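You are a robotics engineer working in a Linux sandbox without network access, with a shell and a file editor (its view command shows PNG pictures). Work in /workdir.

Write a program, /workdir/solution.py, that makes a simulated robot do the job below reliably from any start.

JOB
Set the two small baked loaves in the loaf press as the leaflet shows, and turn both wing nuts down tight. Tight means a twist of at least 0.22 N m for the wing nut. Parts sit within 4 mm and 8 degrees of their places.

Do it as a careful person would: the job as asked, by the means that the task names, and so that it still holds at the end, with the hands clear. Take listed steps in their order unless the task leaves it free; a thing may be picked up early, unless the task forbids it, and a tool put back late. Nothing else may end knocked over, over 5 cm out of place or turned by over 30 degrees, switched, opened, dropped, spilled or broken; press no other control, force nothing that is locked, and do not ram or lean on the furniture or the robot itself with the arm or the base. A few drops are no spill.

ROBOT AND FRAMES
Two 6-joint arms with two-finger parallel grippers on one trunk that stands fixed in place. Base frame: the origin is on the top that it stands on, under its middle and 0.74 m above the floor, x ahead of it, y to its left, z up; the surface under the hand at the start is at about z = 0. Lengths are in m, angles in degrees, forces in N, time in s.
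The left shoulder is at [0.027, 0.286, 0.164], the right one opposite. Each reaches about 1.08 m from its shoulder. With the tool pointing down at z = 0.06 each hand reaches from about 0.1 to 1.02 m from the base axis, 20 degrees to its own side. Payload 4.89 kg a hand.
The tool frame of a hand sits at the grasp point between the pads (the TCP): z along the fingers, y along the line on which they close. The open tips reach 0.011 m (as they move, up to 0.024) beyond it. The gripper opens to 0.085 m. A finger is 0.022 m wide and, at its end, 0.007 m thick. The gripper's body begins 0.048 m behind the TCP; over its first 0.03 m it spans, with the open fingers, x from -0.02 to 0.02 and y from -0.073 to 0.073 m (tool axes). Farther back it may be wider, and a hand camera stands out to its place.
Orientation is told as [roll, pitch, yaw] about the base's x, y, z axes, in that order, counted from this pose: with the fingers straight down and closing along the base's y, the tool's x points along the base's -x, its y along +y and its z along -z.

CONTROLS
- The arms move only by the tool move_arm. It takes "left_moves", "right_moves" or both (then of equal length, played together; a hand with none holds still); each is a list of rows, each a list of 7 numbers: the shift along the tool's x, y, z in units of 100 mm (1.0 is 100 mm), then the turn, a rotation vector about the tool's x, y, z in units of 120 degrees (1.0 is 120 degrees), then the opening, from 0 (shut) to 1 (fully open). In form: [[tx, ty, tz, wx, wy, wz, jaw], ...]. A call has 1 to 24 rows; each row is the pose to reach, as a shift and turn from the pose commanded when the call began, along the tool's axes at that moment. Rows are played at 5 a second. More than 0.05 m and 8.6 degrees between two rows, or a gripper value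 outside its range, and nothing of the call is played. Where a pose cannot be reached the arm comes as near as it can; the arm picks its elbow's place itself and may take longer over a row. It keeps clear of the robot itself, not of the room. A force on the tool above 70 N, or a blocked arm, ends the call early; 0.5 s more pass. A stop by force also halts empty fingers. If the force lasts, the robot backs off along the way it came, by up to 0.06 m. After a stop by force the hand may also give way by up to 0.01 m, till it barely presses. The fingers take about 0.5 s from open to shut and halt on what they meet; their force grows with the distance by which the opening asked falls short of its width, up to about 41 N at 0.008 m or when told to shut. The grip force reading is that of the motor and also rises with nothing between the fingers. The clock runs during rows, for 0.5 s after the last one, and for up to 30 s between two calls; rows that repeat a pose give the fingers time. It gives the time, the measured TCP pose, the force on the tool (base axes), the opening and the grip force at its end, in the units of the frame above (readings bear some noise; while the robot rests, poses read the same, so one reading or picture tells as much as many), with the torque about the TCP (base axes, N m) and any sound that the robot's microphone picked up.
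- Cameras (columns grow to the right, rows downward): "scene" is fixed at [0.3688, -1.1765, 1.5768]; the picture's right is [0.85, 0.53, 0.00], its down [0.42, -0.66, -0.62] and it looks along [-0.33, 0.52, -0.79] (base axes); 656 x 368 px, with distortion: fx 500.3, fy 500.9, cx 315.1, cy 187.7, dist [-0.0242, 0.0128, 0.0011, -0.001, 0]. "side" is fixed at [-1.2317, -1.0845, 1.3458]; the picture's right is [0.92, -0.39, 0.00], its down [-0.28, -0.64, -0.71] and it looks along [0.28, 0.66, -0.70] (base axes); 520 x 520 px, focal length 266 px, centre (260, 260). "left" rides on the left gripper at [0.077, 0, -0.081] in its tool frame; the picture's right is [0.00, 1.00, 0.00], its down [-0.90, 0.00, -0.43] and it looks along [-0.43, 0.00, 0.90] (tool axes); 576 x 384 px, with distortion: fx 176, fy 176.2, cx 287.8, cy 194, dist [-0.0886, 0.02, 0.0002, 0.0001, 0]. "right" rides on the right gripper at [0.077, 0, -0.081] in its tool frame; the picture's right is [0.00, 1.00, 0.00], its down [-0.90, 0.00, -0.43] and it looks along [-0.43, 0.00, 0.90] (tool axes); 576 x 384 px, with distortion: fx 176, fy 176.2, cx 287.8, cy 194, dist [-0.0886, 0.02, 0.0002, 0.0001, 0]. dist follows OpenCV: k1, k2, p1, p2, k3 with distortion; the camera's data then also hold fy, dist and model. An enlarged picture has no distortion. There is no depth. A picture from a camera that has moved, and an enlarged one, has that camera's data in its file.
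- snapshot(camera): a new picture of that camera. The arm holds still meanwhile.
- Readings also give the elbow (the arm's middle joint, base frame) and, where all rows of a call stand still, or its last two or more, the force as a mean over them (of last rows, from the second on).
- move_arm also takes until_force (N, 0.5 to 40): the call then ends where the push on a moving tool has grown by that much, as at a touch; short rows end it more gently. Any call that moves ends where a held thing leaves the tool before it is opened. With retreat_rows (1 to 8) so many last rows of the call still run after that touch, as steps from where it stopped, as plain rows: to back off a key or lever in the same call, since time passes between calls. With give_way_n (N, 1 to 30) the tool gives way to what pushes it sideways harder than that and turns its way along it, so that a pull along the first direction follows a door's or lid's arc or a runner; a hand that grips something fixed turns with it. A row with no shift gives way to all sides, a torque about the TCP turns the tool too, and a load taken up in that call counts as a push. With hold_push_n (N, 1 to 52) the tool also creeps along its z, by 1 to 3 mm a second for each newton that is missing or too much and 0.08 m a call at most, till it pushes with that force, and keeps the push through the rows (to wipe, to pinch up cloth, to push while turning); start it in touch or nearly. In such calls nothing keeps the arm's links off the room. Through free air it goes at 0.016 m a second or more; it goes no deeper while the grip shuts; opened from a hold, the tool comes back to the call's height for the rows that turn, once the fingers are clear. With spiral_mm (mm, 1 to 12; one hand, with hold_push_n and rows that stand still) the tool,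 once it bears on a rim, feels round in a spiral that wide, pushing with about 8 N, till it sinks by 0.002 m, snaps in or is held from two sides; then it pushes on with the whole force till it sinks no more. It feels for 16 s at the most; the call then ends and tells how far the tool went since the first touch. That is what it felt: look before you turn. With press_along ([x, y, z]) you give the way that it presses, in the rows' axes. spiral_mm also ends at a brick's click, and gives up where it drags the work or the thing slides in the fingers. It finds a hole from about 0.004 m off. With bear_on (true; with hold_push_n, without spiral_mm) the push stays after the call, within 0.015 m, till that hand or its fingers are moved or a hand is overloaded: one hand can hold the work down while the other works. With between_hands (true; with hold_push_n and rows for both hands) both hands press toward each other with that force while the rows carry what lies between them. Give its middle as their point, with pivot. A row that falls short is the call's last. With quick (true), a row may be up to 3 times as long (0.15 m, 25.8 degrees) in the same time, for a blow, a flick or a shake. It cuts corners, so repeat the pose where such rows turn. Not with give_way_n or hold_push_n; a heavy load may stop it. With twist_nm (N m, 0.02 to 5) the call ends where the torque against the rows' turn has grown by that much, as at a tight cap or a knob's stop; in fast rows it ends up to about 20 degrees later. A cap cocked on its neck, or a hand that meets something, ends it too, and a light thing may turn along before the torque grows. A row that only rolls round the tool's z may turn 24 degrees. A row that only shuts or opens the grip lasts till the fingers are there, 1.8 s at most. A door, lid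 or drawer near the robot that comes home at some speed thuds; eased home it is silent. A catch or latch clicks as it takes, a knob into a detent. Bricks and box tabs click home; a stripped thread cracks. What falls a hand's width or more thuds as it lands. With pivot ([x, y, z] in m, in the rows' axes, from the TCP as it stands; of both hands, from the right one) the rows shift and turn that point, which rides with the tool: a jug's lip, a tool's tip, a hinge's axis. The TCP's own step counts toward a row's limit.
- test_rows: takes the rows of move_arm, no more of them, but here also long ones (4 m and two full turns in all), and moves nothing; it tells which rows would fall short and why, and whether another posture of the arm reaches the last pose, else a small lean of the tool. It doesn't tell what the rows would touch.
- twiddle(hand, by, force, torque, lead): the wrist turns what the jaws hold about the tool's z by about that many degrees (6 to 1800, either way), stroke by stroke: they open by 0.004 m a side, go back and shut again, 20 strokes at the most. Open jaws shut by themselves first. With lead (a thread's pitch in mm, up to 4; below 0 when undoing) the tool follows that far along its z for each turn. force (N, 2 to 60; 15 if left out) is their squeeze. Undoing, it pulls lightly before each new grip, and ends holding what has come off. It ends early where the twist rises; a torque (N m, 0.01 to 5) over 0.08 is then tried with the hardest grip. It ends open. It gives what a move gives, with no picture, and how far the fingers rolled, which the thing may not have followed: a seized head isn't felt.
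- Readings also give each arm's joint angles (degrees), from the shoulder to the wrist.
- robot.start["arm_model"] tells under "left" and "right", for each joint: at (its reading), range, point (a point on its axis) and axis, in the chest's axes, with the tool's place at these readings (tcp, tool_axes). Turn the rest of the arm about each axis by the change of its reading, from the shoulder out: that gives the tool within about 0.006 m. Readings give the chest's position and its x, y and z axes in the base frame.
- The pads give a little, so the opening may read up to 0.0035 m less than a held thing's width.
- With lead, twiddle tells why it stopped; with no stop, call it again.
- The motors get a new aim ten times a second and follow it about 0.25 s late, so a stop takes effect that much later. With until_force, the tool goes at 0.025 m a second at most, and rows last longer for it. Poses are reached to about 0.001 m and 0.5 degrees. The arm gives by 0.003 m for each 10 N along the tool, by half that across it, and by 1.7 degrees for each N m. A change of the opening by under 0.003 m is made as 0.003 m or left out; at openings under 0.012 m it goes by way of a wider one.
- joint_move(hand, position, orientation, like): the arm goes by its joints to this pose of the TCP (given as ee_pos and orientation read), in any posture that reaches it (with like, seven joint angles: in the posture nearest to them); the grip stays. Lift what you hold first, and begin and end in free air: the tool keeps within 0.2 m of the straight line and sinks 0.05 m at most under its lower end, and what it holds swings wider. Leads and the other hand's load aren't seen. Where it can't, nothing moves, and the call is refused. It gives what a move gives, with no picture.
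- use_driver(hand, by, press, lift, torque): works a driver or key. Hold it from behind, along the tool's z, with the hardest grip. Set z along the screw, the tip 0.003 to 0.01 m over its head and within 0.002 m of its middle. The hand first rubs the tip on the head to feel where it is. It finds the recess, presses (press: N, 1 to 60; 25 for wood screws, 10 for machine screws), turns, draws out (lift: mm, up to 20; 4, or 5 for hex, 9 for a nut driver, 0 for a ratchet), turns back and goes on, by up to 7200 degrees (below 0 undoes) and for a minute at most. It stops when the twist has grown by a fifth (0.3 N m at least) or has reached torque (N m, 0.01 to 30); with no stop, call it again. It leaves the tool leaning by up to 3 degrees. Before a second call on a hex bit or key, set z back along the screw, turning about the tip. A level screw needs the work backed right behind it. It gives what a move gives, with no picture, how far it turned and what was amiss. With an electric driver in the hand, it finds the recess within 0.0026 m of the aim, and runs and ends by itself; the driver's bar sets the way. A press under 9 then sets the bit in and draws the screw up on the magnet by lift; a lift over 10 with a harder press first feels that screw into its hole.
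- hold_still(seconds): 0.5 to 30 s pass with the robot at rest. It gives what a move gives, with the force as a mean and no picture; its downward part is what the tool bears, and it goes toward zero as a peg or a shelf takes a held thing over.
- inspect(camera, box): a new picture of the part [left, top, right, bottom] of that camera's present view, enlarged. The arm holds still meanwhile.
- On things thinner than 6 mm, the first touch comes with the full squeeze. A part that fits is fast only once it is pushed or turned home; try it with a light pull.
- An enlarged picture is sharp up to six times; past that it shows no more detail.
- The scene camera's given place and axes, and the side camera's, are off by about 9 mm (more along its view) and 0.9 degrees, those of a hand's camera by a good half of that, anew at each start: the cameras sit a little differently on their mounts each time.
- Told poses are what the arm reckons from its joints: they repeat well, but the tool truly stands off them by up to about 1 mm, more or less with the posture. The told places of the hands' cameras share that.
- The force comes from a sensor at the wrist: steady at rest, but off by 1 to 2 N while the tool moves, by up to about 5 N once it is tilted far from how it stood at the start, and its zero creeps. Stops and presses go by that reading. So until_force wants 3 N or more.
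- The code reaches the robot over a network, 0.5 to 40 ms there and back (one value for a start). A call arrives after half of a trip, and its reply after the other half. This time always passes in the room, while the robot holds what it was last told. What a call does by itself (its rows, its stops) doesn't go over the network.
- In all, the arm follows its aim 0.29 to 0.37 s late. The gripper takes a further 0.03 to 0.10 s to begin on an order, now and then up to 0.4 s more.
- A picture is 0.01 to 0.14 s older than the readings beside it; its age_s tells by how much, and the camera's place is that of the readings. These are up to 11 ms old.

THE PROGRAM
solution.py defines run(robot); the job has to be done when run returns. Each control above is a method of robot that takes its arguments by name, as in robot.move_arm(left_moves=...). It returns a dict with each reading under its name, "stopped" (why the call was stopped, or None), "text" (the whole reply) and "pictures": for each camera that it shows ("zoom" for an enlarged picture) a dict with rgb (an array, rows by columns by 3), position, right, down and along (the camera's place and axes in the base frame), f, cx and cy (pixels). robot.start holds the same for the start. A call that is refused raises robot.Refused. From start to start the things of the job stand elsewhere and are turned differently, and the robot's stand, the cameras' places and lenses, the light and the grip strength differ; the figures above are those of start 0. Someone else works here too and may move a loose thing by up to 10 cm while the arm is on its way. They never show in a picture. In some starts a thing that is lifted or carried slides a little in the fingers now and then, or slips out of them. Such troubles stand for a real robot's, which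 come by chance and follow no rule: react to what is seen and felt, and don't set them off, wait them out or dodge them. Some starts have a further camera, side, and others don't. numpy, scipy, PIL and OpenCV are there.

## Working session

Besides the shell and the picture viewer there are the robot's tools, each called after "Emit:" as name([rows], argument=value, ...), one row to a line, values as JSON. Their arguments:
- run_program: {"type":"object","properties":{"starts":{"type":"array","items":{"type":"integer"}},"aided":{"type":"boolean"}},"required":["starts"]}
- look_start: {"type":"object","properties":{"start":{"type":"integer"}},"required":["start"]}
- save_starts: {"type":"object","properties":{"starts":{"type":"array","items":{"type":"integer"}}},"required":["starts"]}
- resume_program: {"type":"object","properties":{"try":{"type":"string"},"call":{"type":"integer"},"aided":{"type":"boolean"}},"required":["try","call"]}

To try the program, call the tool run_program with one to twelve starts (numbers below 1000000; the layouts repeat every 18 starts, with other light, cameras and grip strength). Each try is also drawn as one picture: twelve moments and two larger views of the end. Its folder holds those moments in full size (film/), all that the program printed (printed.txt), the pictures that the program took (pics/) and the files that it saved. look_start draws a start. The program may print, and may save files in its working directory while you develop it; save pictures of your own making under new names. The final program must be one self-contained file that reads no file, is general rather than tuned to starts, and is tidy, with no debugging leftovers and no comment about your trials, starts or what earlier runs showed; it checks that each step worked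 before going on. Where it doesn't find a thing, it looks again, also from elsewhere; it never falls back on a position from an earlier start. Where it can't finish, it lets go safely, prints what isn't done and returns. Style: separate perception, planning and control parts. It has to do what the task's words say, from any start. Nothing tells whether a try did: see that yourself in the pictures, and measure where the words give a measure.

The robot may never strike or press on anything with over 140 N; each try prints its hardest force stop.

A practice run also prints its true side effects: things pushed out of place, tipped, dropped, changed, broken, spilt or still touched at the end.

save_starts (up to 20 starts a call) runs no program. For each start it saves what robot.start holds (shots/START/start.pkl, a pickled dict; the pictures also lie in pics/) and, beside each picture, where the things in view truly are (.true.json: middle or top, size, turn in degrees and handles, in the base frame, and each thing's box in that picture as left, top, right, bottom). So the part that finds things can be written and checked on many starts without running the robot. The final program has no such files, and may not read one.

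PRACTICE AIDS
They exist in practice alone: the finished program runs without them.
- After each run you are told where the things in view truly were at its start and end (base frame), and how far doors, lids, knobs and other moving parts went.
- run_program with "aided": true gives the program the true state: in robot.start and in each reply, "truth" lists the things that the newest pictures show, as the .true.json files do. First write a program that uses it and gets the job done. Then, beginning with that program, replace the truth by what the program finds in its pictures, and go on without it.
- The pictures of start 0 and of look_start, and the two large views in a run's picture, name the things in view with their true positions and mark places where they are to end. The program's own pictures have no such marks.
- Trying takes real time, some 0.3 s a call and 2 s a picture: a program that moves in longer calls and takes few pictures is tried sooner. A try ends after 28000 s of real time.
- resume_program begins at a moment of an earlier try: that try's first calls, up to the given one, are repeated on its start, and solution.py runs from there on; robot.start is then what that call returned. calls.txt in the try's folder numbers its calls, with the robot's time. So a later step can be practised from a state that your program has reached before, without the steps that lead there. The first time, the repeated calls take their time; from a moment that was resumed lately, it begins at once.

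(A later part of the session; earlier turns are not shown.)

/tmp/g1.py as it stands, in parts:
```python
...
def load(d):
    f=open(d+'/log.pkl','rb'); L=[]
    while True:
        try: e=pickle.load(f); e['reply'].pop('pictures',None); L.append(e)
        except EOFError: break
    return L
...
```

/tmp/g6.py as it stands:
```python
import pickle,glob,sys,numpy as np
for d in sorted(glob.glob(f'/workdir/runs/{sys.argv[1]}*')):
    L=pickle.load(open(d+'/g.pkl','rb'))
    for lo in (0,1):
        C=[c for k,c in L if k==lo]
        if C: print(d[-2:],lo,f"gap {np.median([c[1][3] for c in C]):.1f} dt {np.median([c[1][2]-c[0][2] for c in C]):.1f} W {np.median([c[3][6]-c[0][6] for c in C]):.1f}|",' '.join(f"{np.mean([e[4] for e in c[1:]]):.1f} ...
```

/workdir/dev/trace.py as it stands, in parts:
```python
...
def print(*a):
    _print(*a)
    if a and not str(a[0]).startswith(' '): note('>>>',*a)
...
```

Emit:
run_program(starts=[66,60,65,67], aided=true)

```text
start 66: the program ran to its end; ended at 460 s after 438 calls; force stops 0; side effects: pr loaf1 broken; picture: runs/022_start66/film.png
truly, at the start (base frame, m): press base middle [0.192, -0.024, 0.078], turned 75.0 degrees; press bar middle [0.397, 0.045, 0.019], turned -90.0 degrees; press mould middle [0.494, 0.353, 0.039], turned -128.0 degrees; small baked loaf middle [0.416, -0.207, 0.032], turned -179.0 degrees; pressing plate middle [0.473, -0.11, 0.027], turned -90.0 degrees; wooden spacer middle [0.225, 0.335, 0.027], turned -25.0 degrees; black washer middle [0.47, 0.185, 0.022], turned -90.0 degrees; press mould middle [0.362, 0.272, 0.039], turned -55.0 degrees; small baked loaf middle [0.291, -0.282, 0.032], turned -67.0 degrees; pressing plate middle [0.531, -0.259, 0.024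], turned -177.0 degrees; wooden spacer middle [0.249, 0.188, 0.027], turned 133.0 degrees; black washer middle [0.47, 0.13, 0.022], turned -90.0 degrees; wing nut middle [0.489, 0.083, 0.021], turned 8.0 degrees; wing nut middle [0.492, 0.025, 0.021], turned 49.0 degrees; loaf press leaflet middle [0.625, 0.045, 0.133], turned -90.0 degrees; green board middle [0.365, 0.045, 0.013], turned -90.0 degrees
truly, at the end (base frame, m): press base middle [0.192, -0.023, 0.077], turned 75.0 degrees; press bar middle [0.397, 0.045, 0.019], turned -90.0 degrees; press mould middle [0.494, 0.353, 0.039], turned -128.0 degrees; small baked loaf middle [0.357, -0.131, 0.032], turned 175.0 degrees; pressing plate middle [0.473, -0.11, 0.027], turned -90.0 degrees; wooden spacer middle [0.225, 0.335, 0.027], turned -25.0 degrees; black washer middle [0.47, 0.185, 0.022], turned -90.0 degrees; press mould middle [0.362, 0.272, 0.039], turned -55.0 degrees; small baked loaf middle [0.29, -0.28, 0.032], turned -67.0 degrees; pressing plate middle [0.531, -0.259, 0.024], turned -177.0 degrees; wooden spacer middle [0.249, 0.188, 0.027], turned 133.0 degrees; black washer middle [0.47, 0.13, 0.022], turned -90.0 degrees; wing nut middle [0.487, 0.082, 0.02], turned 8.0 degrees; wing nut middle [0.49, 0.023, 0.02], turned 49.0 degrees; green board middle [0.365, 0.045, 0.013], turned -90.0 degrees

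start 60: the program ran to its end; ended at 466 s after 438 calls; force stops 0; side effects: pr loaf0 broken; pr loaf1 broken; picture: runs/022_start60/film.png
truly, at the start (base frame, m): press base middle [0.295, 0.045, 0.08], turned -90.0 degrees; press bar middle [0.397, 0.045, 0.019], turned -90.0 degrees; press mould middle [0.47, 0.332, 0.039], turned 147.0 degrees; small baked loaf middle [0.38, -0.195, 0.032], turned -87.0 degrees; pressing plate middle [0.473, -0.11, 0.027], turned -90.0 degrees; wooden spacer middle [0.191, 0.239, 0.02], turned 174.0 degrees; black washer middle [0.47, 0.185, 0.022], turned -90.0 degrees; press mould middle [0.34, 0.332, 0.039], turned 142.0 degrees; small baked loaf middle [0.241, -0.162, 0.032], turned -149.0 degrees; pressing plate middle [0.541, -0.252, 0.023], turned -40.0 degrees; wooden spacer middle [0.172, 0.323, 0.015], turned -92.0 degrees; black washer middle [0.47, 0.13, 0.022], turned -90.0 degrees; wing nut middle [0.458, 0.045, 0.02], turned 28.0 degrees; wing nut middle [0.336, 0.244, 0.02], turned 164.0 degrees; loaf press leaflet middle [0.625, 0.045, 0.133], turned -90.0 degrees; green board middle [0.365, 0.045, 0.013], turned -90.0 degrees
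truly, at the end (base frame, m): press base middle [0.295, 0.045, 0.08], turned -90.0 degrees; press bar middle [0.397, 0.045, 0.019], turned -90.0 degrees; press mould middle [0.47, 0.332, 0.039], turned 148.0 degrees; small baked loaf middle [0.381, -0.197, 0.032], turned -87.0 degrees; pressing plate middle [0.473, -0.11, 0.027], turned -90.0 degrees; wooden spacer middle [0.19, 0.239, 0.02], turned 173.0 degrees; black washer middle [0.47, 0.185, 0.022], turned -90.0 degrees; press mould middle [0.34, 0.332, 0.039], turned 142.0 degrees; small baked loaf middle [0.237, -0.165, 0.032], turned -149.0 degrees; pressing plate middle [0.542, -0.252, 0.023], turned -40.0 degrees; wooden spacer middle [0.172, 0.323, 0.015], turned -92.0 degrees; black washer middle [0.47, 0.13, 0.022], turned -90.0 degrees; wing nut middle [0.458, 0.045, 0.02], turned 28.0 degrees; wing nut middle [0.336, 0.244, 0.02], turned 164.0 degrees; green board middle [0.365, 0.045, 0.013], turned -90.0 degrees; loaf press leaflet middle [0.625, 0.045, 0.133], turned -90.0 degrees

start 65: the program ran to its end; ended at 481 s after 437 calls; force stops 0; side effects: none; picture: runs/022_start65/film.png
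truly, at the start (base frame, m): press base middle [0.245, 0.095, 0.08], turned -90.0 degrees; press bar middle [0.347, 0.095, 0.019], turned -90.0 degrees; press mould middle [0.426, 0.385, 0.039], turned -143.0 degrees; small baked loaf middle [0.334, -0.179, 0.032], turned 59.0 degrees; pressing plate middle [0.423, -0.06, 0.027], turned -90.0 degrees; wooden spacer middle [0.192, 0.277, 0.027], turned -43.0 degrees; black washer middle [0.42, 0.235, 0.022], turned -90.0 degrees; press mould middle [0.301, 0.377, 0.039], turned -71.0 degrees; small baked loaf middle [0.246, -0.111, 0.032], turned 74.0 degrees; pressing plate middle [0.454, -0.199, 0.027], turned 104.0 degrees; wooden spacer middle [0.187, 0.382, 0.027], turned -30.0 degrees; black washer middle [0.42, 0.18, 0.022], turned -90.0 degrees; wing nut middle [0.405, 0.015, 0.021], turned 30.0 degrees; wing nut middle [0.358, 0.286, 0.021], turned -114.0 degrees; loaf press leaflet middle [0.578, 0.101, 0.133], turned -89.0 degrees
truly, at the end (base frame, m): press base middle [0.245, 0.095, 0.08], turned -90.0 degrees; press bar middle [0.347, 0.095, 0.019], turned -90.0 degrees; press mould middle [0.426, 0.385, 0.039], turned -143.0 degrees; small baked loaf middle [0.33, -0.184, 0.032], turned 59.0 degrees; pressing plate middle [0.423, -0.06, 0.027], turned -90.0 degrees; wooden spacer middle [0.192, 0.277, 0.027], turned -43.0 degrees; black washer middle [0.42, 0.235, 0.022], turned -90.0 degrees; press mould middle [0.301, 0.377, 0.039], turned -70.0 degrees; small baked loaf middle [0.244, -0.114, 0.032], turned 74.0 degrees; pressing plate middle [0.454, -0.199, 0.027], turned 104.0 degrees; wooden spacer middle [0.187, 0.382, 0.027], turned -30.0 degrees; black washer middle [0.42, 0.18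, 0.022], turned -90.0 degrees; wing nut middle [0.403, 0.014, 0.02], turned 30.0 degrees; wing nut middle [0.357, 0.283, 0.02], turned -114.0 degrees; green board middle [0.315, 0.095, 0.013], turned -90.0 degrees; loaf press leaflet middle [0.578, 0.101, 0.133], turned -89.0 degrees

start 67: the program ran to its end; ended at 523 s after 437 calls; force stops 0; side effects: none; picture: runs/022_start67/film.png
truly, at the start (base frame, m): press base middle [0.182, 0.025, 0.077], turned -62.0 degrees; press bar middle [0.397, 0.045, 0.019], turned -90.0 degrees; press mould middle [0.478, 0.398, 0.036], turned -8.0 degrees; small baked loaf middle [0.379, -0.215, 0.032], turned -49.0 degrees; pressing plate middle [0.473, -0.11, 0.027], turned -90.0 degrees; wooden spacer middle [0.232, 0.222, 0.027], turned 140.0 degrees; black washer middle [0.47, 0.185, 0.022], turned -90.0 degrees; press mould middle [0.37, 0.29, 0.039], turned -88.0 degrees; small baked loaf middle [0.248, -0.21, 0.032], turned -34.0 degrees; pressing plate middle [0.473, -0.225, 0.027], turned -90.0 degrees; wooden spacer middle [0.171, 0.302, 0.015], turned 97.0 degrees; black washer middle [0.47, 0.13, 0.022], turned -90.0 degrees; wing nut middle [0.35, 0.216, 0.02], turned -2.0 degrees; wing nut middle [0.471, 0.064, 0.02], turned 91.0 degrees; loaf press leaflet middle [0.625, 0.045, 0.133], turned -90.0 degrees; green board middle [0.365, 0.045, 0.013], turned -90.0 degrees
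truly, at the end (base frame, m): press base middle [0.181, 0.025, 0.077], turned -62.0 degrees; press bar middle [0.397, 0.045, 0.019], turned -90.0 degrees; press mould middle [0.478, 0.401, 0.036], turned -6.0 degrees; small baked loaf middle [0.378, -0.213, 0.032], turned -49.0 degrees; pressing plate middle [0.473, -0.11, 0.027], turned -90.0 degrees; wooden spacer middle [0.232, 0.222, 0.027], turned 140.0 degrees; black washer middle [0.47, 0.185, 0.022], turned -90.0 degrees; press mould middle [0.37, 0.29, 0.039], turned -88.0 degrees; small baked loaf middle [0.245, -0.208, 0.032], turned -34.0 degrees; pressing plate middle [0.473, -0.225, 0.027], turned -90.0 degrees; wooden spacer middle [0.171, 0.302, 0.015], turned 97.0 degrees; black washer middle [0.47, 0.13, 0.022], turned -90.0 degrees; wing nut middle [0.35, 0.216, 0.02], turned -2.0 degrees; wing nut middle [0.471, 0.064, 0.02], turned 91.0 degrees; green board middle [0.365, 0.045, 0.013], turned -90.0 degrees
```

```bash
cd /workdir && python3 /tmp/g6.py 022; python3 - <<'E'
import pickle
for d,lo in (('66',1),('60',0),('60',1)):
    L=[c for k,c in pickle.load(open(f'/workdir/runs/022_start{d}/g.pkl','rb')) if k==lo]
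    i=next(i for i,c in enumerate(L) if any(e[5] for e in c[1:]) or c[-1][4]<3.5)
    for c in L[max(i-2,0):i+1]: print(d,lo,i,' '.join(f"{e[3]:.1f}/{e[4]:.1f}{'!' if e[5] else ''}({e[2]-p[2]:.1f})" for p,e in zip(c,c[1:])))
E
```

```text
60 0 gap 38.0 dt 1.2 W -2.1| 6.2 6.4 6.3 5.1! 5.2 6.5! 1.0! 1.8 0.6! 1.8! 1.4 1.4 1.2! 1.7! 1.5! 1.9 1.1! 1.6! 1.1! 1.7! 1.0! 1.5 1.4! 1.8 1.8! 1.6 1.4 1.5! 1.4 1.7
60 1 gap 37.8 dt 1.2 W -2.0| 7.0 1.8! 1.6 2.1 1.6 0.8! 1.2! 1.9 1.8! 1.5 1.5 1.4! 1.5! 1.4 1.2! 1.6 1.6! 1.1! 1.4! 1.6! 1.8 1.3 1.5! 1.5! 1.7! 1.7! 1.4! 0.9! 1.6! 1.8!
65 0 gap 39.6 dt 1.1 W -1.8| 6.0 5.8 5.8 5.8 6.0 6.2 6.2 6.1 6.0 6.1 6.2 6.2 5.8 6.0 6.5 6.2 6.2 5.8 6.4 6.5 6.1 6.1 6.5 6.2 6.0 6.8 5.9 6.1 6.1 7.1
65 1 gap 38.8 dt 1.0 W -1.9| 6.3 6.8 6.4 6.4 6.9 6.2 5.0! 3.4 3.6 3.5 3.8 4.1 3.9 3.4 4.2 3.8 3.5 3.5 4.5 4.0 3.4 4.2 3.6 3.9 4.0 4.0 3.6 3.6 4.1 4.0
66 0 gap 37.5 dt 1.0 W -0.7| 0.1 0.1 0.1 0.0 0.1 0.0 0.1 0.0 0.0 0.0 0.1 0.0 0.0 0.1 0.1 0.0 0.1 0.1 0.1 0.1 0.0 0.1 0.1 0.0 0.1 0.1 0.1 0.1 0.1 0.1
66 1 gap 38.4 dt 1.0 W -2.2| 3.9! 2.1! 2.5 2.3 1.9 2.4 1.8 2.2! 2.0 2.1 2.0 1.8 2.1 1.9 2.3 2.2 2.0 2.1 2.1 2.0 2.1 2.4 2.3 2.1 2.1 2.4 2.1 2.3 2.1 2.1
67 0 gap 40.0 dt 1.8 W -1.9| 5.8 5.8 5.2 5.8 5.5 5.4 5.0 5.1 6.1 5.5 5.6 5.5 5.3 5.5 5.5 5.7 5.2 5.6 5.6 5.7 5.9 5.5 5.3 5.7 5.6 5.7 5.6 5.7 5.6 5.7
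67 1 gap 40.0 dt 1.7 W -2.3| 5.7 5.9 5.7 6.6 5.6 6.2 5.7 6.2 5.3 5.5 5.4 5.4 6.0 5.6 5.5 5.2 5.2 5.6 5.4 5.3 5.2 5.3 5.1 5.3 5.4 5.5 5.3 5.5 5.3 6.2
66 1 0 39.1/7.0(1.6) 38.9/2.6!(2.6) 38.9/2.7(1.0) 39.1/3.4!(1.9)
60 0 3 39.0/6.3(1.0) 39.0/5.6(0.9) 39.0/6.4(1.1) 39.7/7.3(1.0)
60 0 3 39.7/6.3(0.9) 39.0/5.9(1.0) 39.0/5.8(1.0) 39.7/7.4(1.0)
60 0 3 39.7/5.2!(1.9) 38.7/4.9(1.5) 38.7/4.7(1.1) 38.4/5.7(1.5)
60 1 1 38.7/7.3(1.8) 38.7/7.3(1.0) 38.7/6.4(1.0) 38.7/7.2(1.0)
60 1 1 39.7/1.2!(1.8) 37.1/2.4(1.0) 37.1/1.2(1.0) 37.1/2.5(1.0)
```

```bash
cd /workdir && python3 - <<'E'
import pickle,collections,numpy as np
for d in ('66','62'):
    L=pickle.load(open(f'runs/018_start{d}/g.pkl','rb')); t=0;sec=0; out=collections.defaultdict(list); last=None
    for e in L:
        if e[0]=='mark': sec+=1; continue
        if e[2] is None: continue
        dt=e[2]-t; t=e[2]
        key=(sec,e[0],'chg' if e[1]!=last and e[1] is not None else 'same', 'big' if e[1] in (60,50.6) else '')
        if e[1] is not None: last=e[1]
        out[key].append(round(dt,1))
    for k,v in out.items(): print(d,k,sorted(collections.Counter(v).items()))
R=pickle.load(open('/tmp/grip.pkl','rb'))
print('free still steps by size')
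for lo,hi in ((2,3.5),(3.5,7),(7,10),(10,14),(14,25)):
    for sgn in (-1,1):
        v=[round(r[12],1) for r in R if r[5] and lo<(r[7]-r[6])*sgn<hi and r[10]<0.8 and r[11]<0.8 and r[7]>12]
        print(lo,hi,sgn,sorted(collections.Counter(v).items()))
E
grep -n "move_arm" runs/018_start66/calls.txt | sed -n 60,63p
```

```text
66 (0, 'still', 'chg', '') [(0.8, 30), (0.9, 7), (1.1, 1), (1.4, 3), (1.5, 3)]
66 (0, 'still', 'same', '') [(0.8, 1)]
66 (1, 'still', 'chg', 'big') [(1.0, 20), (1.1, 3), (1.5, 1)]
66 (1, 'still', 'chg', '') [(0.8, 13), (0.9, 3), (1.4, 21), (1.5, 11)]
66 (2, 'still', 'chg', 'big') [(1.0, 7), (1.1, 5)]
66 (2, 'short', 'chg', 'big') [(0.8, 7), (1.4, 4), (1.5, 1)]
66 (2, 'rest', 'same', '') [(1.7, 52), (1.8, 8)]
66 (2, 'short', 'chg', '') [(0.8, 12), (0.9, 2), (1.4, 24), (1.5, 10)]
66 (3, 'still', 'chg', 'big') [(1.0, 9), (1.1, 3)]
66 (3, 'short', 'chg', 'big') [(0.8, 4), (1.4, 4), (1.5, 4)]
66 (3, 'short', 'same', 'big') [(0.8, 20), (0.9, 4)]
66 (3, 'short', 'chg', '') [(0.8, 17), (0.9, 3), (1.4, 14), (1.5, 14)]
66 (3, 'short', 'same', '') [(0.8, 80), (0.9, 16)]
62 (0, 'still', 'chg', '') [(0.8, 17), (0.9, 21), (1.1, 1), (1.5, 5)]
62 (0, 'still', 'same', '') [(0.9, 1)]
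62 (1, 'still', 'chg', 'big') [(1.0, 10), (1.1, 13), (1.5, 1)]
62 (1, 'still', 'chg', '') [(0.8, 4), (1.5, 44)]
62 (2, 'still', 'chg', 'big') [(1.0, 4), (1.1, 8)]
62 (2, 'short', 'chg', 'big') [(0.8, 2), (1.4, 1), (1.5, 9)]
62 (2, 'rest', 'same', '') [(1.7, 50), (1.8, 10)]
62 (2, 'short', 'chg', '') [(0.8, 4), (0.9, 5), (1.4, 1), (1.5, 38)]
62 (3, 'still', 'chg', 'big') [(1.0, 2), (1.1, 10)]
62 (3, 'short', 'chg', 'big') [(0.8, 3), (1.5, 9)]
62 (3, 'short', 'same', 'big') [(0.8, 10), (0.9, 14)]
62 (3, 'short', 'chg', '') [(0.8, 5), (0.9, 5), (1.4, 1), (1.5, 37)]
62 (3, 'short', 'same', '') [(0.8, 45), (0.9, 51)]
free still steps by size
2 3.5 -1 [(0.7, 1), (0.8, 7), (1.2, 1), (1.3, 2), (1.4, 5), (1.5, 5), (1.6, 7)]
2 3.5 1 []
3.5 7 -1 [(1.0, 1), (1.5, 1)]
3.5 7 1 [(1.2, 1), (1.3, 1)]
7 10 -1 []
7 10 1 [(1.2, 1), (1.6, 1)]
10 14 -1 [(0.8, 1), (0.9, 2), (1.0, 74), (1.1, 70), (1.2, 6), (1.3, 1), (1.4, 1)]
10 14 1 [(1.0, 2), (1.1, 10), (1.2, 5), (1.3, 4), (1.4, 13), (1.5, 13), (2.4, 1), (3.0, 1), (20.3, 1), (21.3, 1)]
14 25 -1 []
14 25 1 [(1.0, 1), (1.1, 2)]
62:62 57.9 s move_arm
63:63 59.3 s move_arm
64:64 60.1 s move_arm
65:65 61.5 s move_arm
```

```bash
cd /workdir; ls; ls src dev; wc -l src/*
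```

```text
dev
lst.py
pics
runs
shots
solution.py
src
start0
dev:
build.py
dv.py
e1.py
e10.py
e11.py
e2.py
e3.py
e4.py
e5.py
e6.py
e7.py
e8.py
e9.py
ed.py
fl.py
loaf.py
logs.py
mock.py
mont.py
mounts.pkl
pics.py
rec.py
sb.py
scenes.pkl
stuck.py
sv.py
trace.py
why.py
xlib.py

src:
a_geometry.py
b_edges.py
c_shapes.py
d_kinds.py
e_finder.py
f_scene.py
l_grips.py
m_kinematics.py
n_room.py
o_paths.py
p_planner.py
s_arms.py
t_mover.py
u_surveyor.py
v_handler.py
w_screwing.py
x_job.py
   136 src/a_geometry.py
   308 src/b_edges.py
    99 src/c_shapes.py
   121 src/d_kinds.py
   225 src/e_finder.py
    61 src/f_scene.py
   122 src/l_grips.py
    93 src/m_kinematics.py
   108 src/n_room.py
    33 src/o_paths.py
   248 src/p_planner.py
   139 src/s_arms.py
    50 src/t_mover.py
   142 src/u_surveyor.py
   214 src/v_handler.py
   122 src/w_screwing.py
   144 src/x_job.py
  2365 total
```

```bash
cd /workdir; cat src/v_handler.py src/w_screwing.py
```

```text
def around(kind, T, border):
    """Corners of a box that holds a part and a border round it."""
    low, high = kind.shape.corners.min(0) - border, kind.shape.corners.max(0) + border
    return transform(T, np.array(list(itertools.product(*zip(low, high)))))


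class Handler:
    """Takes parts up and sets them into their seats, one at a time."""
    LOAF_OPENINGS = MM * np.array([50.6, 47.5, 44.4, 41.3, 38.2])
    LOAF_HELD, LOAF_GONE = 2.8, 1.0  # squeezes in N, far below one that dents

    def __init__(self, mover, surveyor, planner):
        self.mover, self.surveyor, self.planner = mover, surveyor, planner
        self.arms, self.scene = mover.arms, planner.scene
        self.hand = None  # the one that worked last

    def lose(self, thing, why):
        self.scene.lose(thing)
        raise Setback(f"a {thing.kind.name} {why}")

    def refit(self, thing, earlier=()):
        """Takes a close look at a resting part and corrects its pose."""
        view = self.surveyor.look(self.hand, around(thing.kind, thing.pose, 10 * MM))
        hold = thing.resting_belief()
        fit = self.scene.fitted(thing, [view], thing.pose, 4 * MM, hold)
        if fit.score < thing.kind.least_score:
            self.lose(thing, "is not where it was")
        thing.pose = self.scene.fitted(thing, [view, *earlier], fit.pose, 1.5 * MM, hold).pose if earlier else fit.pose
        return view

    def pick(self, transfer):
        hand, thing, grip, stance = transfer.hand, transfer.thing, transfer.grip, transfer.pick
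        self.hand, thing.pose = hand, thing.pose @ stance.variant

        def tool(height=0.0):
            return moved(self.planner.as_gripped(thing.kind, thing.pose, grip) @ grip.tool, height * stance.up)

        self.mover.park(other(hand))
        self.arms.opening[hand] = stance.opening
        self.mover.travel(hand, stance.above)
        above = self.refit(thing)
        if distance(tool(), stance.tool) > 5 * MM or turn_between(tool(), stance.tool) > 8:
            raise Setback(f"a {thing.kind.name} lies otherwise than was planned for")
        self.arms.go(hand, tool(Planner.PICK_RISE - 0.01))
        if self.mover.feel(hand, tool(1.5 * MM), 6, 5 * MM) and distance(self.arms.aim[hand], tool()) > 4.5 * MM:
            raise Setback(f"the fingers met something on the way to a {thing.kind.name}")
        self.arms.settle(hand)
        self.refit(thing, [above])
        self.arms.go(hand, tool(0.0 if grip.fallen is None else -MM))
        self._shut(thing.kind, grip)
        self.mover.load = Load(hand, thing, inverse(tool()) @ thing.pose, grip.width, transfer)
        self._check_hold()
        self.mover.slide(hand, Planner.FIRST_LIFT * EZ, 0.01)
        self._check_hold()

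    def _shut(self, kind, grip):
        """Closes on a loaf by small steps until they hold it, and on anything else at first gently and then hard."""
        for opening in self.LOAF_OPENINGS if kind is LOAF else (grip.width + 2 * MM, grip.width - 3 * MM, 0.0):
            self.arms.set_jaws(self.hand, opening)
            if kind is LOAF and self.arms.squeeze(self.hand) > self.LOAF_HELD:
                break

    def _check_hold(self):
        """Makes sure that the jaws are still on the part, and moves its record along with the hand."""
        load = self.mover.load
        load.thing.pose = self.arms.pose(load.hand) @ load.in_hand
        if load.thing.kind is LOAF:
            held = self.arms.squeeze(load.hand) > self.LOAF_GONE
        else:
            held = abs(self.arms.gap(load.hand) - load.width + MM) < 4.5 * MM
        if not held:
            self.mover.load = None
            self.lose(load.thing, "is not between the fingers")

    def _measure_hold(self, view):
        """Corrects the held part's pose in the hand, also if it has slid."""
        load, tool = self.mover.load, view.tool
        thing, guess = load.thing, tool @ load.in_hand
        fit = self.scene.fitted(thing, [view], guess, 2.5 * MM, belief([1.5 * MM, 0.4 * MM, 0.5 * MM], [1.5, 2, 1.5], tool))
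        loose = belief([5 * MM, 0.4 * MM, 5 * MM], [2, 8, 2], tool)
        for x, z in ((0, 0), (0, 5), (0, 10), (5, 2), (-5, 2)):
            slid = self.scene.fitted(thing, [view], moved(guess, tool[:3, :3] @ [x * MM, 0, z * MM]), 5 * MM, loose)
            if slid.score > fit.score + 0.06:
                fit = slid
        if fit.score < thing.kind.least_score:
            raise Setback(f"a {thing.kind.name} is not seen to be held rightly")
        thing.pose, load.in_hand = fit.pose, inverse(tool) @ fit.pose

    def measure_base(self):
        """Makes sure in a wide view that the base is still there, and corrects its pose."""
        base = self.scene.base
        view = self.surveyor.look(self.hand, around(BASE, base.pose, 10 * MM), tiles=2)
        fit = self.scene.fitted(base, [view], base.pose, 3 * MM, belief([1.5 * MM, 1.5 * MM, 0.15 * MM], [0.1, 0.1, 0.5]))
        if fit.score < BASE.least_score:
            self.lose(base, "is not where it was")
        self.scene.record(base, fit.pose)

    def measure_host(self, seat, view):
        """Corrects the pose of the part that carries a seat, if a close view shows enough of it."""
        play = (0.6 * MM, 0.1) if seat.host is self.scene.base else (1.2 * MM, 0.5)
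        fit = self.scene.fitted(seat.host, [view], seat.host.pose, 2.5 * MM, belief([play[0], play[0], 0.15 * MM], [0.1, 0.1, play[1]]))
        if fit.score > seat.host.kind.least_score:
            self.scene.record(seat.host, fit.pose)

    def _true_grip(self, seat, planned):
        load = self.mover.load
        return Grip(inverse(unspun(load.in_hand, inverse(planned.tool)) if seat.any_turn else load.in_hand), load.width)

    def place(self, seat, planned, stance):
        """Brings the held part over a seat, lowers it in and lets it go."""
        hand, thing, grip = self.hand, self.mover.load.thing, planned
        soft = thing.kind is LOAF  # has no edges to be measured by while it is held

        def tool(height, aside=(0, 0)):
            return seat.pose @ shift(*aside, height) @ stance.variant @ grip.tool

        try:
            self.mover.travel(hand, stance.above)
        finally:
            self._check_hold()
        if seat.host is not None:
            self.measure_base()
        for hover in (Planner.PLACE_RISE, 12 * MM if soft else 6 * MM):
            if hover < Planner.PLACE_RISE:
                self.arms.go(hand, tool(seat.entry + hover), 0.01)
                self.arms.settle(hand)
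                self._check_hold()
            target = around(thing.kind, seat.pose @ stance.variant, 12 * MM)
            view = self.surveyor.look(hand, np.vstack([target, around(thing.kind, thing.pose, 8 * MM)]))
            if not soft and not seat.rough:
                self._measure_hold(view)
            if seat.host is not None:
                self.measure_host(seat, view)
            grip = self._true_grip(seat, planned)
        self.arms.go(hand, tool(seat.entry + hover))
        self._check_hold()
        release = seat.release_height(grip)
        self._insert(seat, tool, release, stance.up)
        self.arms.set_jaws(hand, grip.width + Planner.RELEASE_SPARE)
        self.mover.load = None
        sunk = min(0.0, (seat.pose @ stance.variant - thing.pose)[:3, 3] @ stance.up)
        thing.pose = thing.kind.landed(moved(thing.pose, sunk * stance.up))
        self.mover.slide(hand, (seat.entry - release + Planner.PLACE_RISE + 0.02) * stance.up, 0.015)
        self.arms.settle(hand)
        if seat.host is not None and not self.finds_seated(seat, thing):
            self.lose(thing, "is not seen in its place")

    def _insert(self, seat, tool, release, up):
        """Lowers the held part to its height of release, feeling round for the way in where it is blocked."""
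        hand = self.hand

        def height():
            return (self.arms.pose(hand) - tool(0))[:3, 3] @ up

        goal = release - 1.5 * MM * seat.firm
        for aside in [(0, 0)] + [way[:2] for size in (2.4, 4.5) for way in ring(size, 0, sides=6)]:
            if any(aside):
                self.arms.go(hand, tool(height() + 2.5 * MM, aside))
                self._check_hold()
            self.mover.feel(hand, tool(goal, aside), 4, 2 * MM)
            self._check_hold()
            if seat.host is None or height() < release + 2 * MM:
                return
        raise Setback(f"a {seat.kind.name} does not go into its place")

    def finds_seated(self, seat, thing):
        """Looks whether a part sits in a seat, and books it there if it does."""
        kind = thing.kind
        upright = [T for T in seat.pose @ kind.symmetries if T[2, 2] > 0]
        seated = unspun(seat.pose, thing.pose) if seat.any_turn else min(upright, key=lambda T: turn_between(T, thing.pose))
        view = self.surveyor.look(self.hand, around(kind, seated, 15 * MM))
        fit = self.scene.fitted(thing, [view], seated, 3 * MM, belief([1.2 * MM, 1.2 * MM, 0.4 * MM], [0.7, 0.7, 3]))
        if fit.score > kind.least_score and top_likeness(kind, fit.pose, view) > 0.4:
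            self.scene.record(thing, fit.pose)
            thing.placed, seat.thing = True, thing
        return thing.placed

    def look_into(self, seat, thing):
        """Goes to see whether a part that was lost near a seat has ended in it."""
        place = seat.pose[:3, 3] + seat.entry * EZ
        self.hand = HANDS[bool(place[1] < 0)]
        self.mover.park(other(self.hand))
        self.surveyor.stand_over(self.hand, place, heading(seat.pose[:3, 1] * np.sign(seat.pose[0, 1])), 10, 0.17)
        self.measure_base()
        return self.finds_seated(seat, thing)

    def unload(self):
        """Tries once more to bring the held part to the seat that it was taken for, or else puts it down."""
        load = self.mover.load
        self.hand, transfer, load.transfer = load.hand, load.transfer, None
        self.mover.park(other(load.hand))
        grip = Grip(inverse(load.in_hand), load.width)
        seats = [transfer.seat] if transfer and transfer.seat.host is not None else []
        reach = self.mover.router.reach(load.hand, [load.thing])
        for seat in itertools.chain(seats, self.planner.dumps(load.thing)):
            stance = self.planner.leaving(reach, seat, grip)
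            if stance and self.mover.way(load.hand, stance.above, [stance.tool]):
                return self.place(seat, grip, stance)
        raise Setback(f"there is no room to put a {load.thing.kind.name} down")

    def withdraw(self):
        """Frees the working hand after a setback."""
        hand = self.hand
        if hand is None:
            return
        if self.mover.load is None and self.arms.opening[hand] < self.arms.gap(hand) + MM:
            self.arms.set_jaws(hand, self.arms.gap(hand) + 0.012)
        if self.arms.aim[hand][2, 3] < 0.2:
            self.mover.slide(hand, 0.045 * EZ)
        self.arms.settle(hand)
        if self.mover.load:
            self._check_hold()


class Screwing:
    """Turns a wing nut down its stud in half turns, and then tight."""
    PITCH = 1.25 * MM
    DROP = 7 * MM                 # from the first thread down to the washer
    OPENING = 54 * MM
    SEATED, TIGHT = 0.12, 0.55    # N m; the second is well over what the job asks, and does not yet drag the base
    MOST_STROKES, FORK_SWEEP = 16, 87

    def __init__(self, handler, seat):
        self.handler, self.mover, self.arms = handler, handler.mover, handler.arms
        self.seat, self.nut = seat, seat.thing
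        self.seated = self.tight = False

    @property
    def axis(self):
        """The frame of the nut when it is down."""
        return self.seat.pose @ shift(z=-self.DROP)

    @property
    def height(self):
        return (inverse(self.axis) @ self.nut.pose)[2, 3]

    @property
    def yaw(self):
        return heading((inverse(self.axis) @ self.nut.pose)[:3, 0])

    def step(self):
        if self.seated:
            self._tighten()
        else:
            self._run_down()

    def _tool(self, grip, yaw):
        return self.axis @ shift(z=max(self.height, 0.0)) @ turn(EZ, yaw) @ grip.tool

    def _wings_near(self, yaw):
        return yaw + (self.yaw - yaw + 90) % 180 - 90

    def _look(self):
        """Corrects the places of the base and of the nut on its stud."""
        view = self.handler.surveyor.look(self.handler.hand, around(NUT, self.nut.pose, 25 * MM))
        self.handler.measure_host(self.seat, view)
        hold = belief([0.7 * MM, 0.7 * MM, 2 * MM], [1, 1, 15])
        guesses = [self.axis @ shift(z=self.height + rise) @ turn(EZ, self.yaw + yaw) for rise in (0, 3 * MM) for yaw in range(0, 180, 20)]
        fit = max((self.handler.scene.fitted(self.nut, [view], guess, 3 * MM, hold) for guess in guesses), key=lambda fit: fit.score)
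        if fit.score < NUT.least_score:
            raise Setback("a wing nut is not seen on its stud")
        self.nut.pose = fit.pose

    def _stand_at_wings(self, grip, opening, yaws, sweep):
        """Brings open fingers down round the nut. Returns the yaws of the tool and of the end of its free turn."""
        frame = self.axis @ shift(z=max(self.height, 0.0))
        for hand, first in self.handler.planner.turnings(frame, grip, opening, yaws, sweep)[:12]:
            self.mover.park(other(hand))
            self.handler.hand, self.arms.opening[hand] = hand, opening
            yaw = self._wings_near(first - 89)
            above = moved(self._tool(grip, yaw), 0.035 * EZ)
            if self.mover.way(hand, above, [self._tool(grip, a) for a in [yaw, *np.linspace(first, first - sweep, 4)]]):
                break
        else:
            raise Setback("no hand has room to turn a wing nut")
        self.mover.travel(hand, above)
        self.handler.measure_base()
        self._look()
        if abs(self._wings_near(yaw) - yaw) > 15:
            raise Setback("a wing nut stands otherwise than was planned for")
        yaw = self._wings_near(yaw)
        self.arms.go(hand, moved(self._tool(grip, yaw), 0.025 * EZ))
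        if self.mover.feel(hand, self._tool(grip, yaw), 6, 5 * MM):
            raise Setback("the fingers met something on the way to a wing nut")
        return yaw, first - sweep

    def _turn(self, grip, first, last, step, **options):
        yaws = np.linspace(first, last, int(np.ceil(abs(last - first) / step)) + 2)[1:]
        return self.arms.play(self.handler.hand, [self._tool(grip, yaw) for yaw in yaws], **options)

    def _leave(self):
        self.mover.slide(self.handler.hand, 0.035 * EZ)
        self.arms.settle(self.handler.hand)
        self._look()

    def _run_down(self):
        """Turns the nut by its wing tips until it meets the washer. The first strokes press it onto the thread."""
        yaw, last = self._stand_at_wings(SCREWING_GRIP, self.OPENING, range(0, 360, 15), 180)
        hand, pressed = self.handler.hand, 2 * (self.height > self.DROP - 2.5 * MM)
        for stroke in range(self.MOST_STROKES):
            self.arms.set_jaws(hand, 0.0)
            if abs(self.arms.gap(hand) - SCREWING_GRIP.width) > 4 * MM:
                raise Setback("a wing nut is not between the fingers")
            options = {"hold_push_n": 5} if stroke < pressed else {"twist_nm": self.SEATED}
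            stopped = self._turn(SCREWING_GRIP, yaw, last, 8, **options)
            lower = max(self.height - self.PITCH * (yaw - last) / 360, 0.0)
            wings = heading((inverse(self.axis) @ self.arms.pose(hand) @ inverse(SCREWING_GRIP.tool))[:3, 0])
            self.nut.pose = self.axis @ shift(z=lower) @ turn(EZ, wings)
            self.arms.set_jaws(hand, self.OPENING)
            if stopped:
                break
            yaw = last + 180
            self._turn(SCREWING_GRIP, wings, yaw, 8)
        self._leave()
        self.seated = bool(stopped) and self.height < 2 * MM
        if not self.seated:
            raise Setback("a wing nut does not come down on its washer")

    def _tighten(self):
        """Turns the nut on in small steps, with its wings between the fingers as in a fork, until it is tight."""
        yaw, last = self._stand_at_wings(FORK_GRIP, FORK_GRIP.width, (self.yaw, self.yaw + 180), self.FORK_SWEEP)
        hand = self.handler.hand
        self.arms.rest()
        zero, twist = self.arms.torque(hand)[2], 0.0
        for step in itertools.chain([24], itertools.repeat(3)):
            if twist >= self.TIGHT or yaw - step < last or self._turn(FORK_GRIP, yaw, yaw - step, 6):
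                break
            yaw, twist = yaw - step, self.arms.torque(hand)[2] - zero
        self._turn(FORK_GRIP, yaw, yaw + 18, 6)
        self._leave()
        self.tight = twist >= self.TIGHT and self.height < 2 * MM
        if not self.tight:
            self.seated = twist > self.SEATED
            raise Setback("a wing nut is not yet tight")
```

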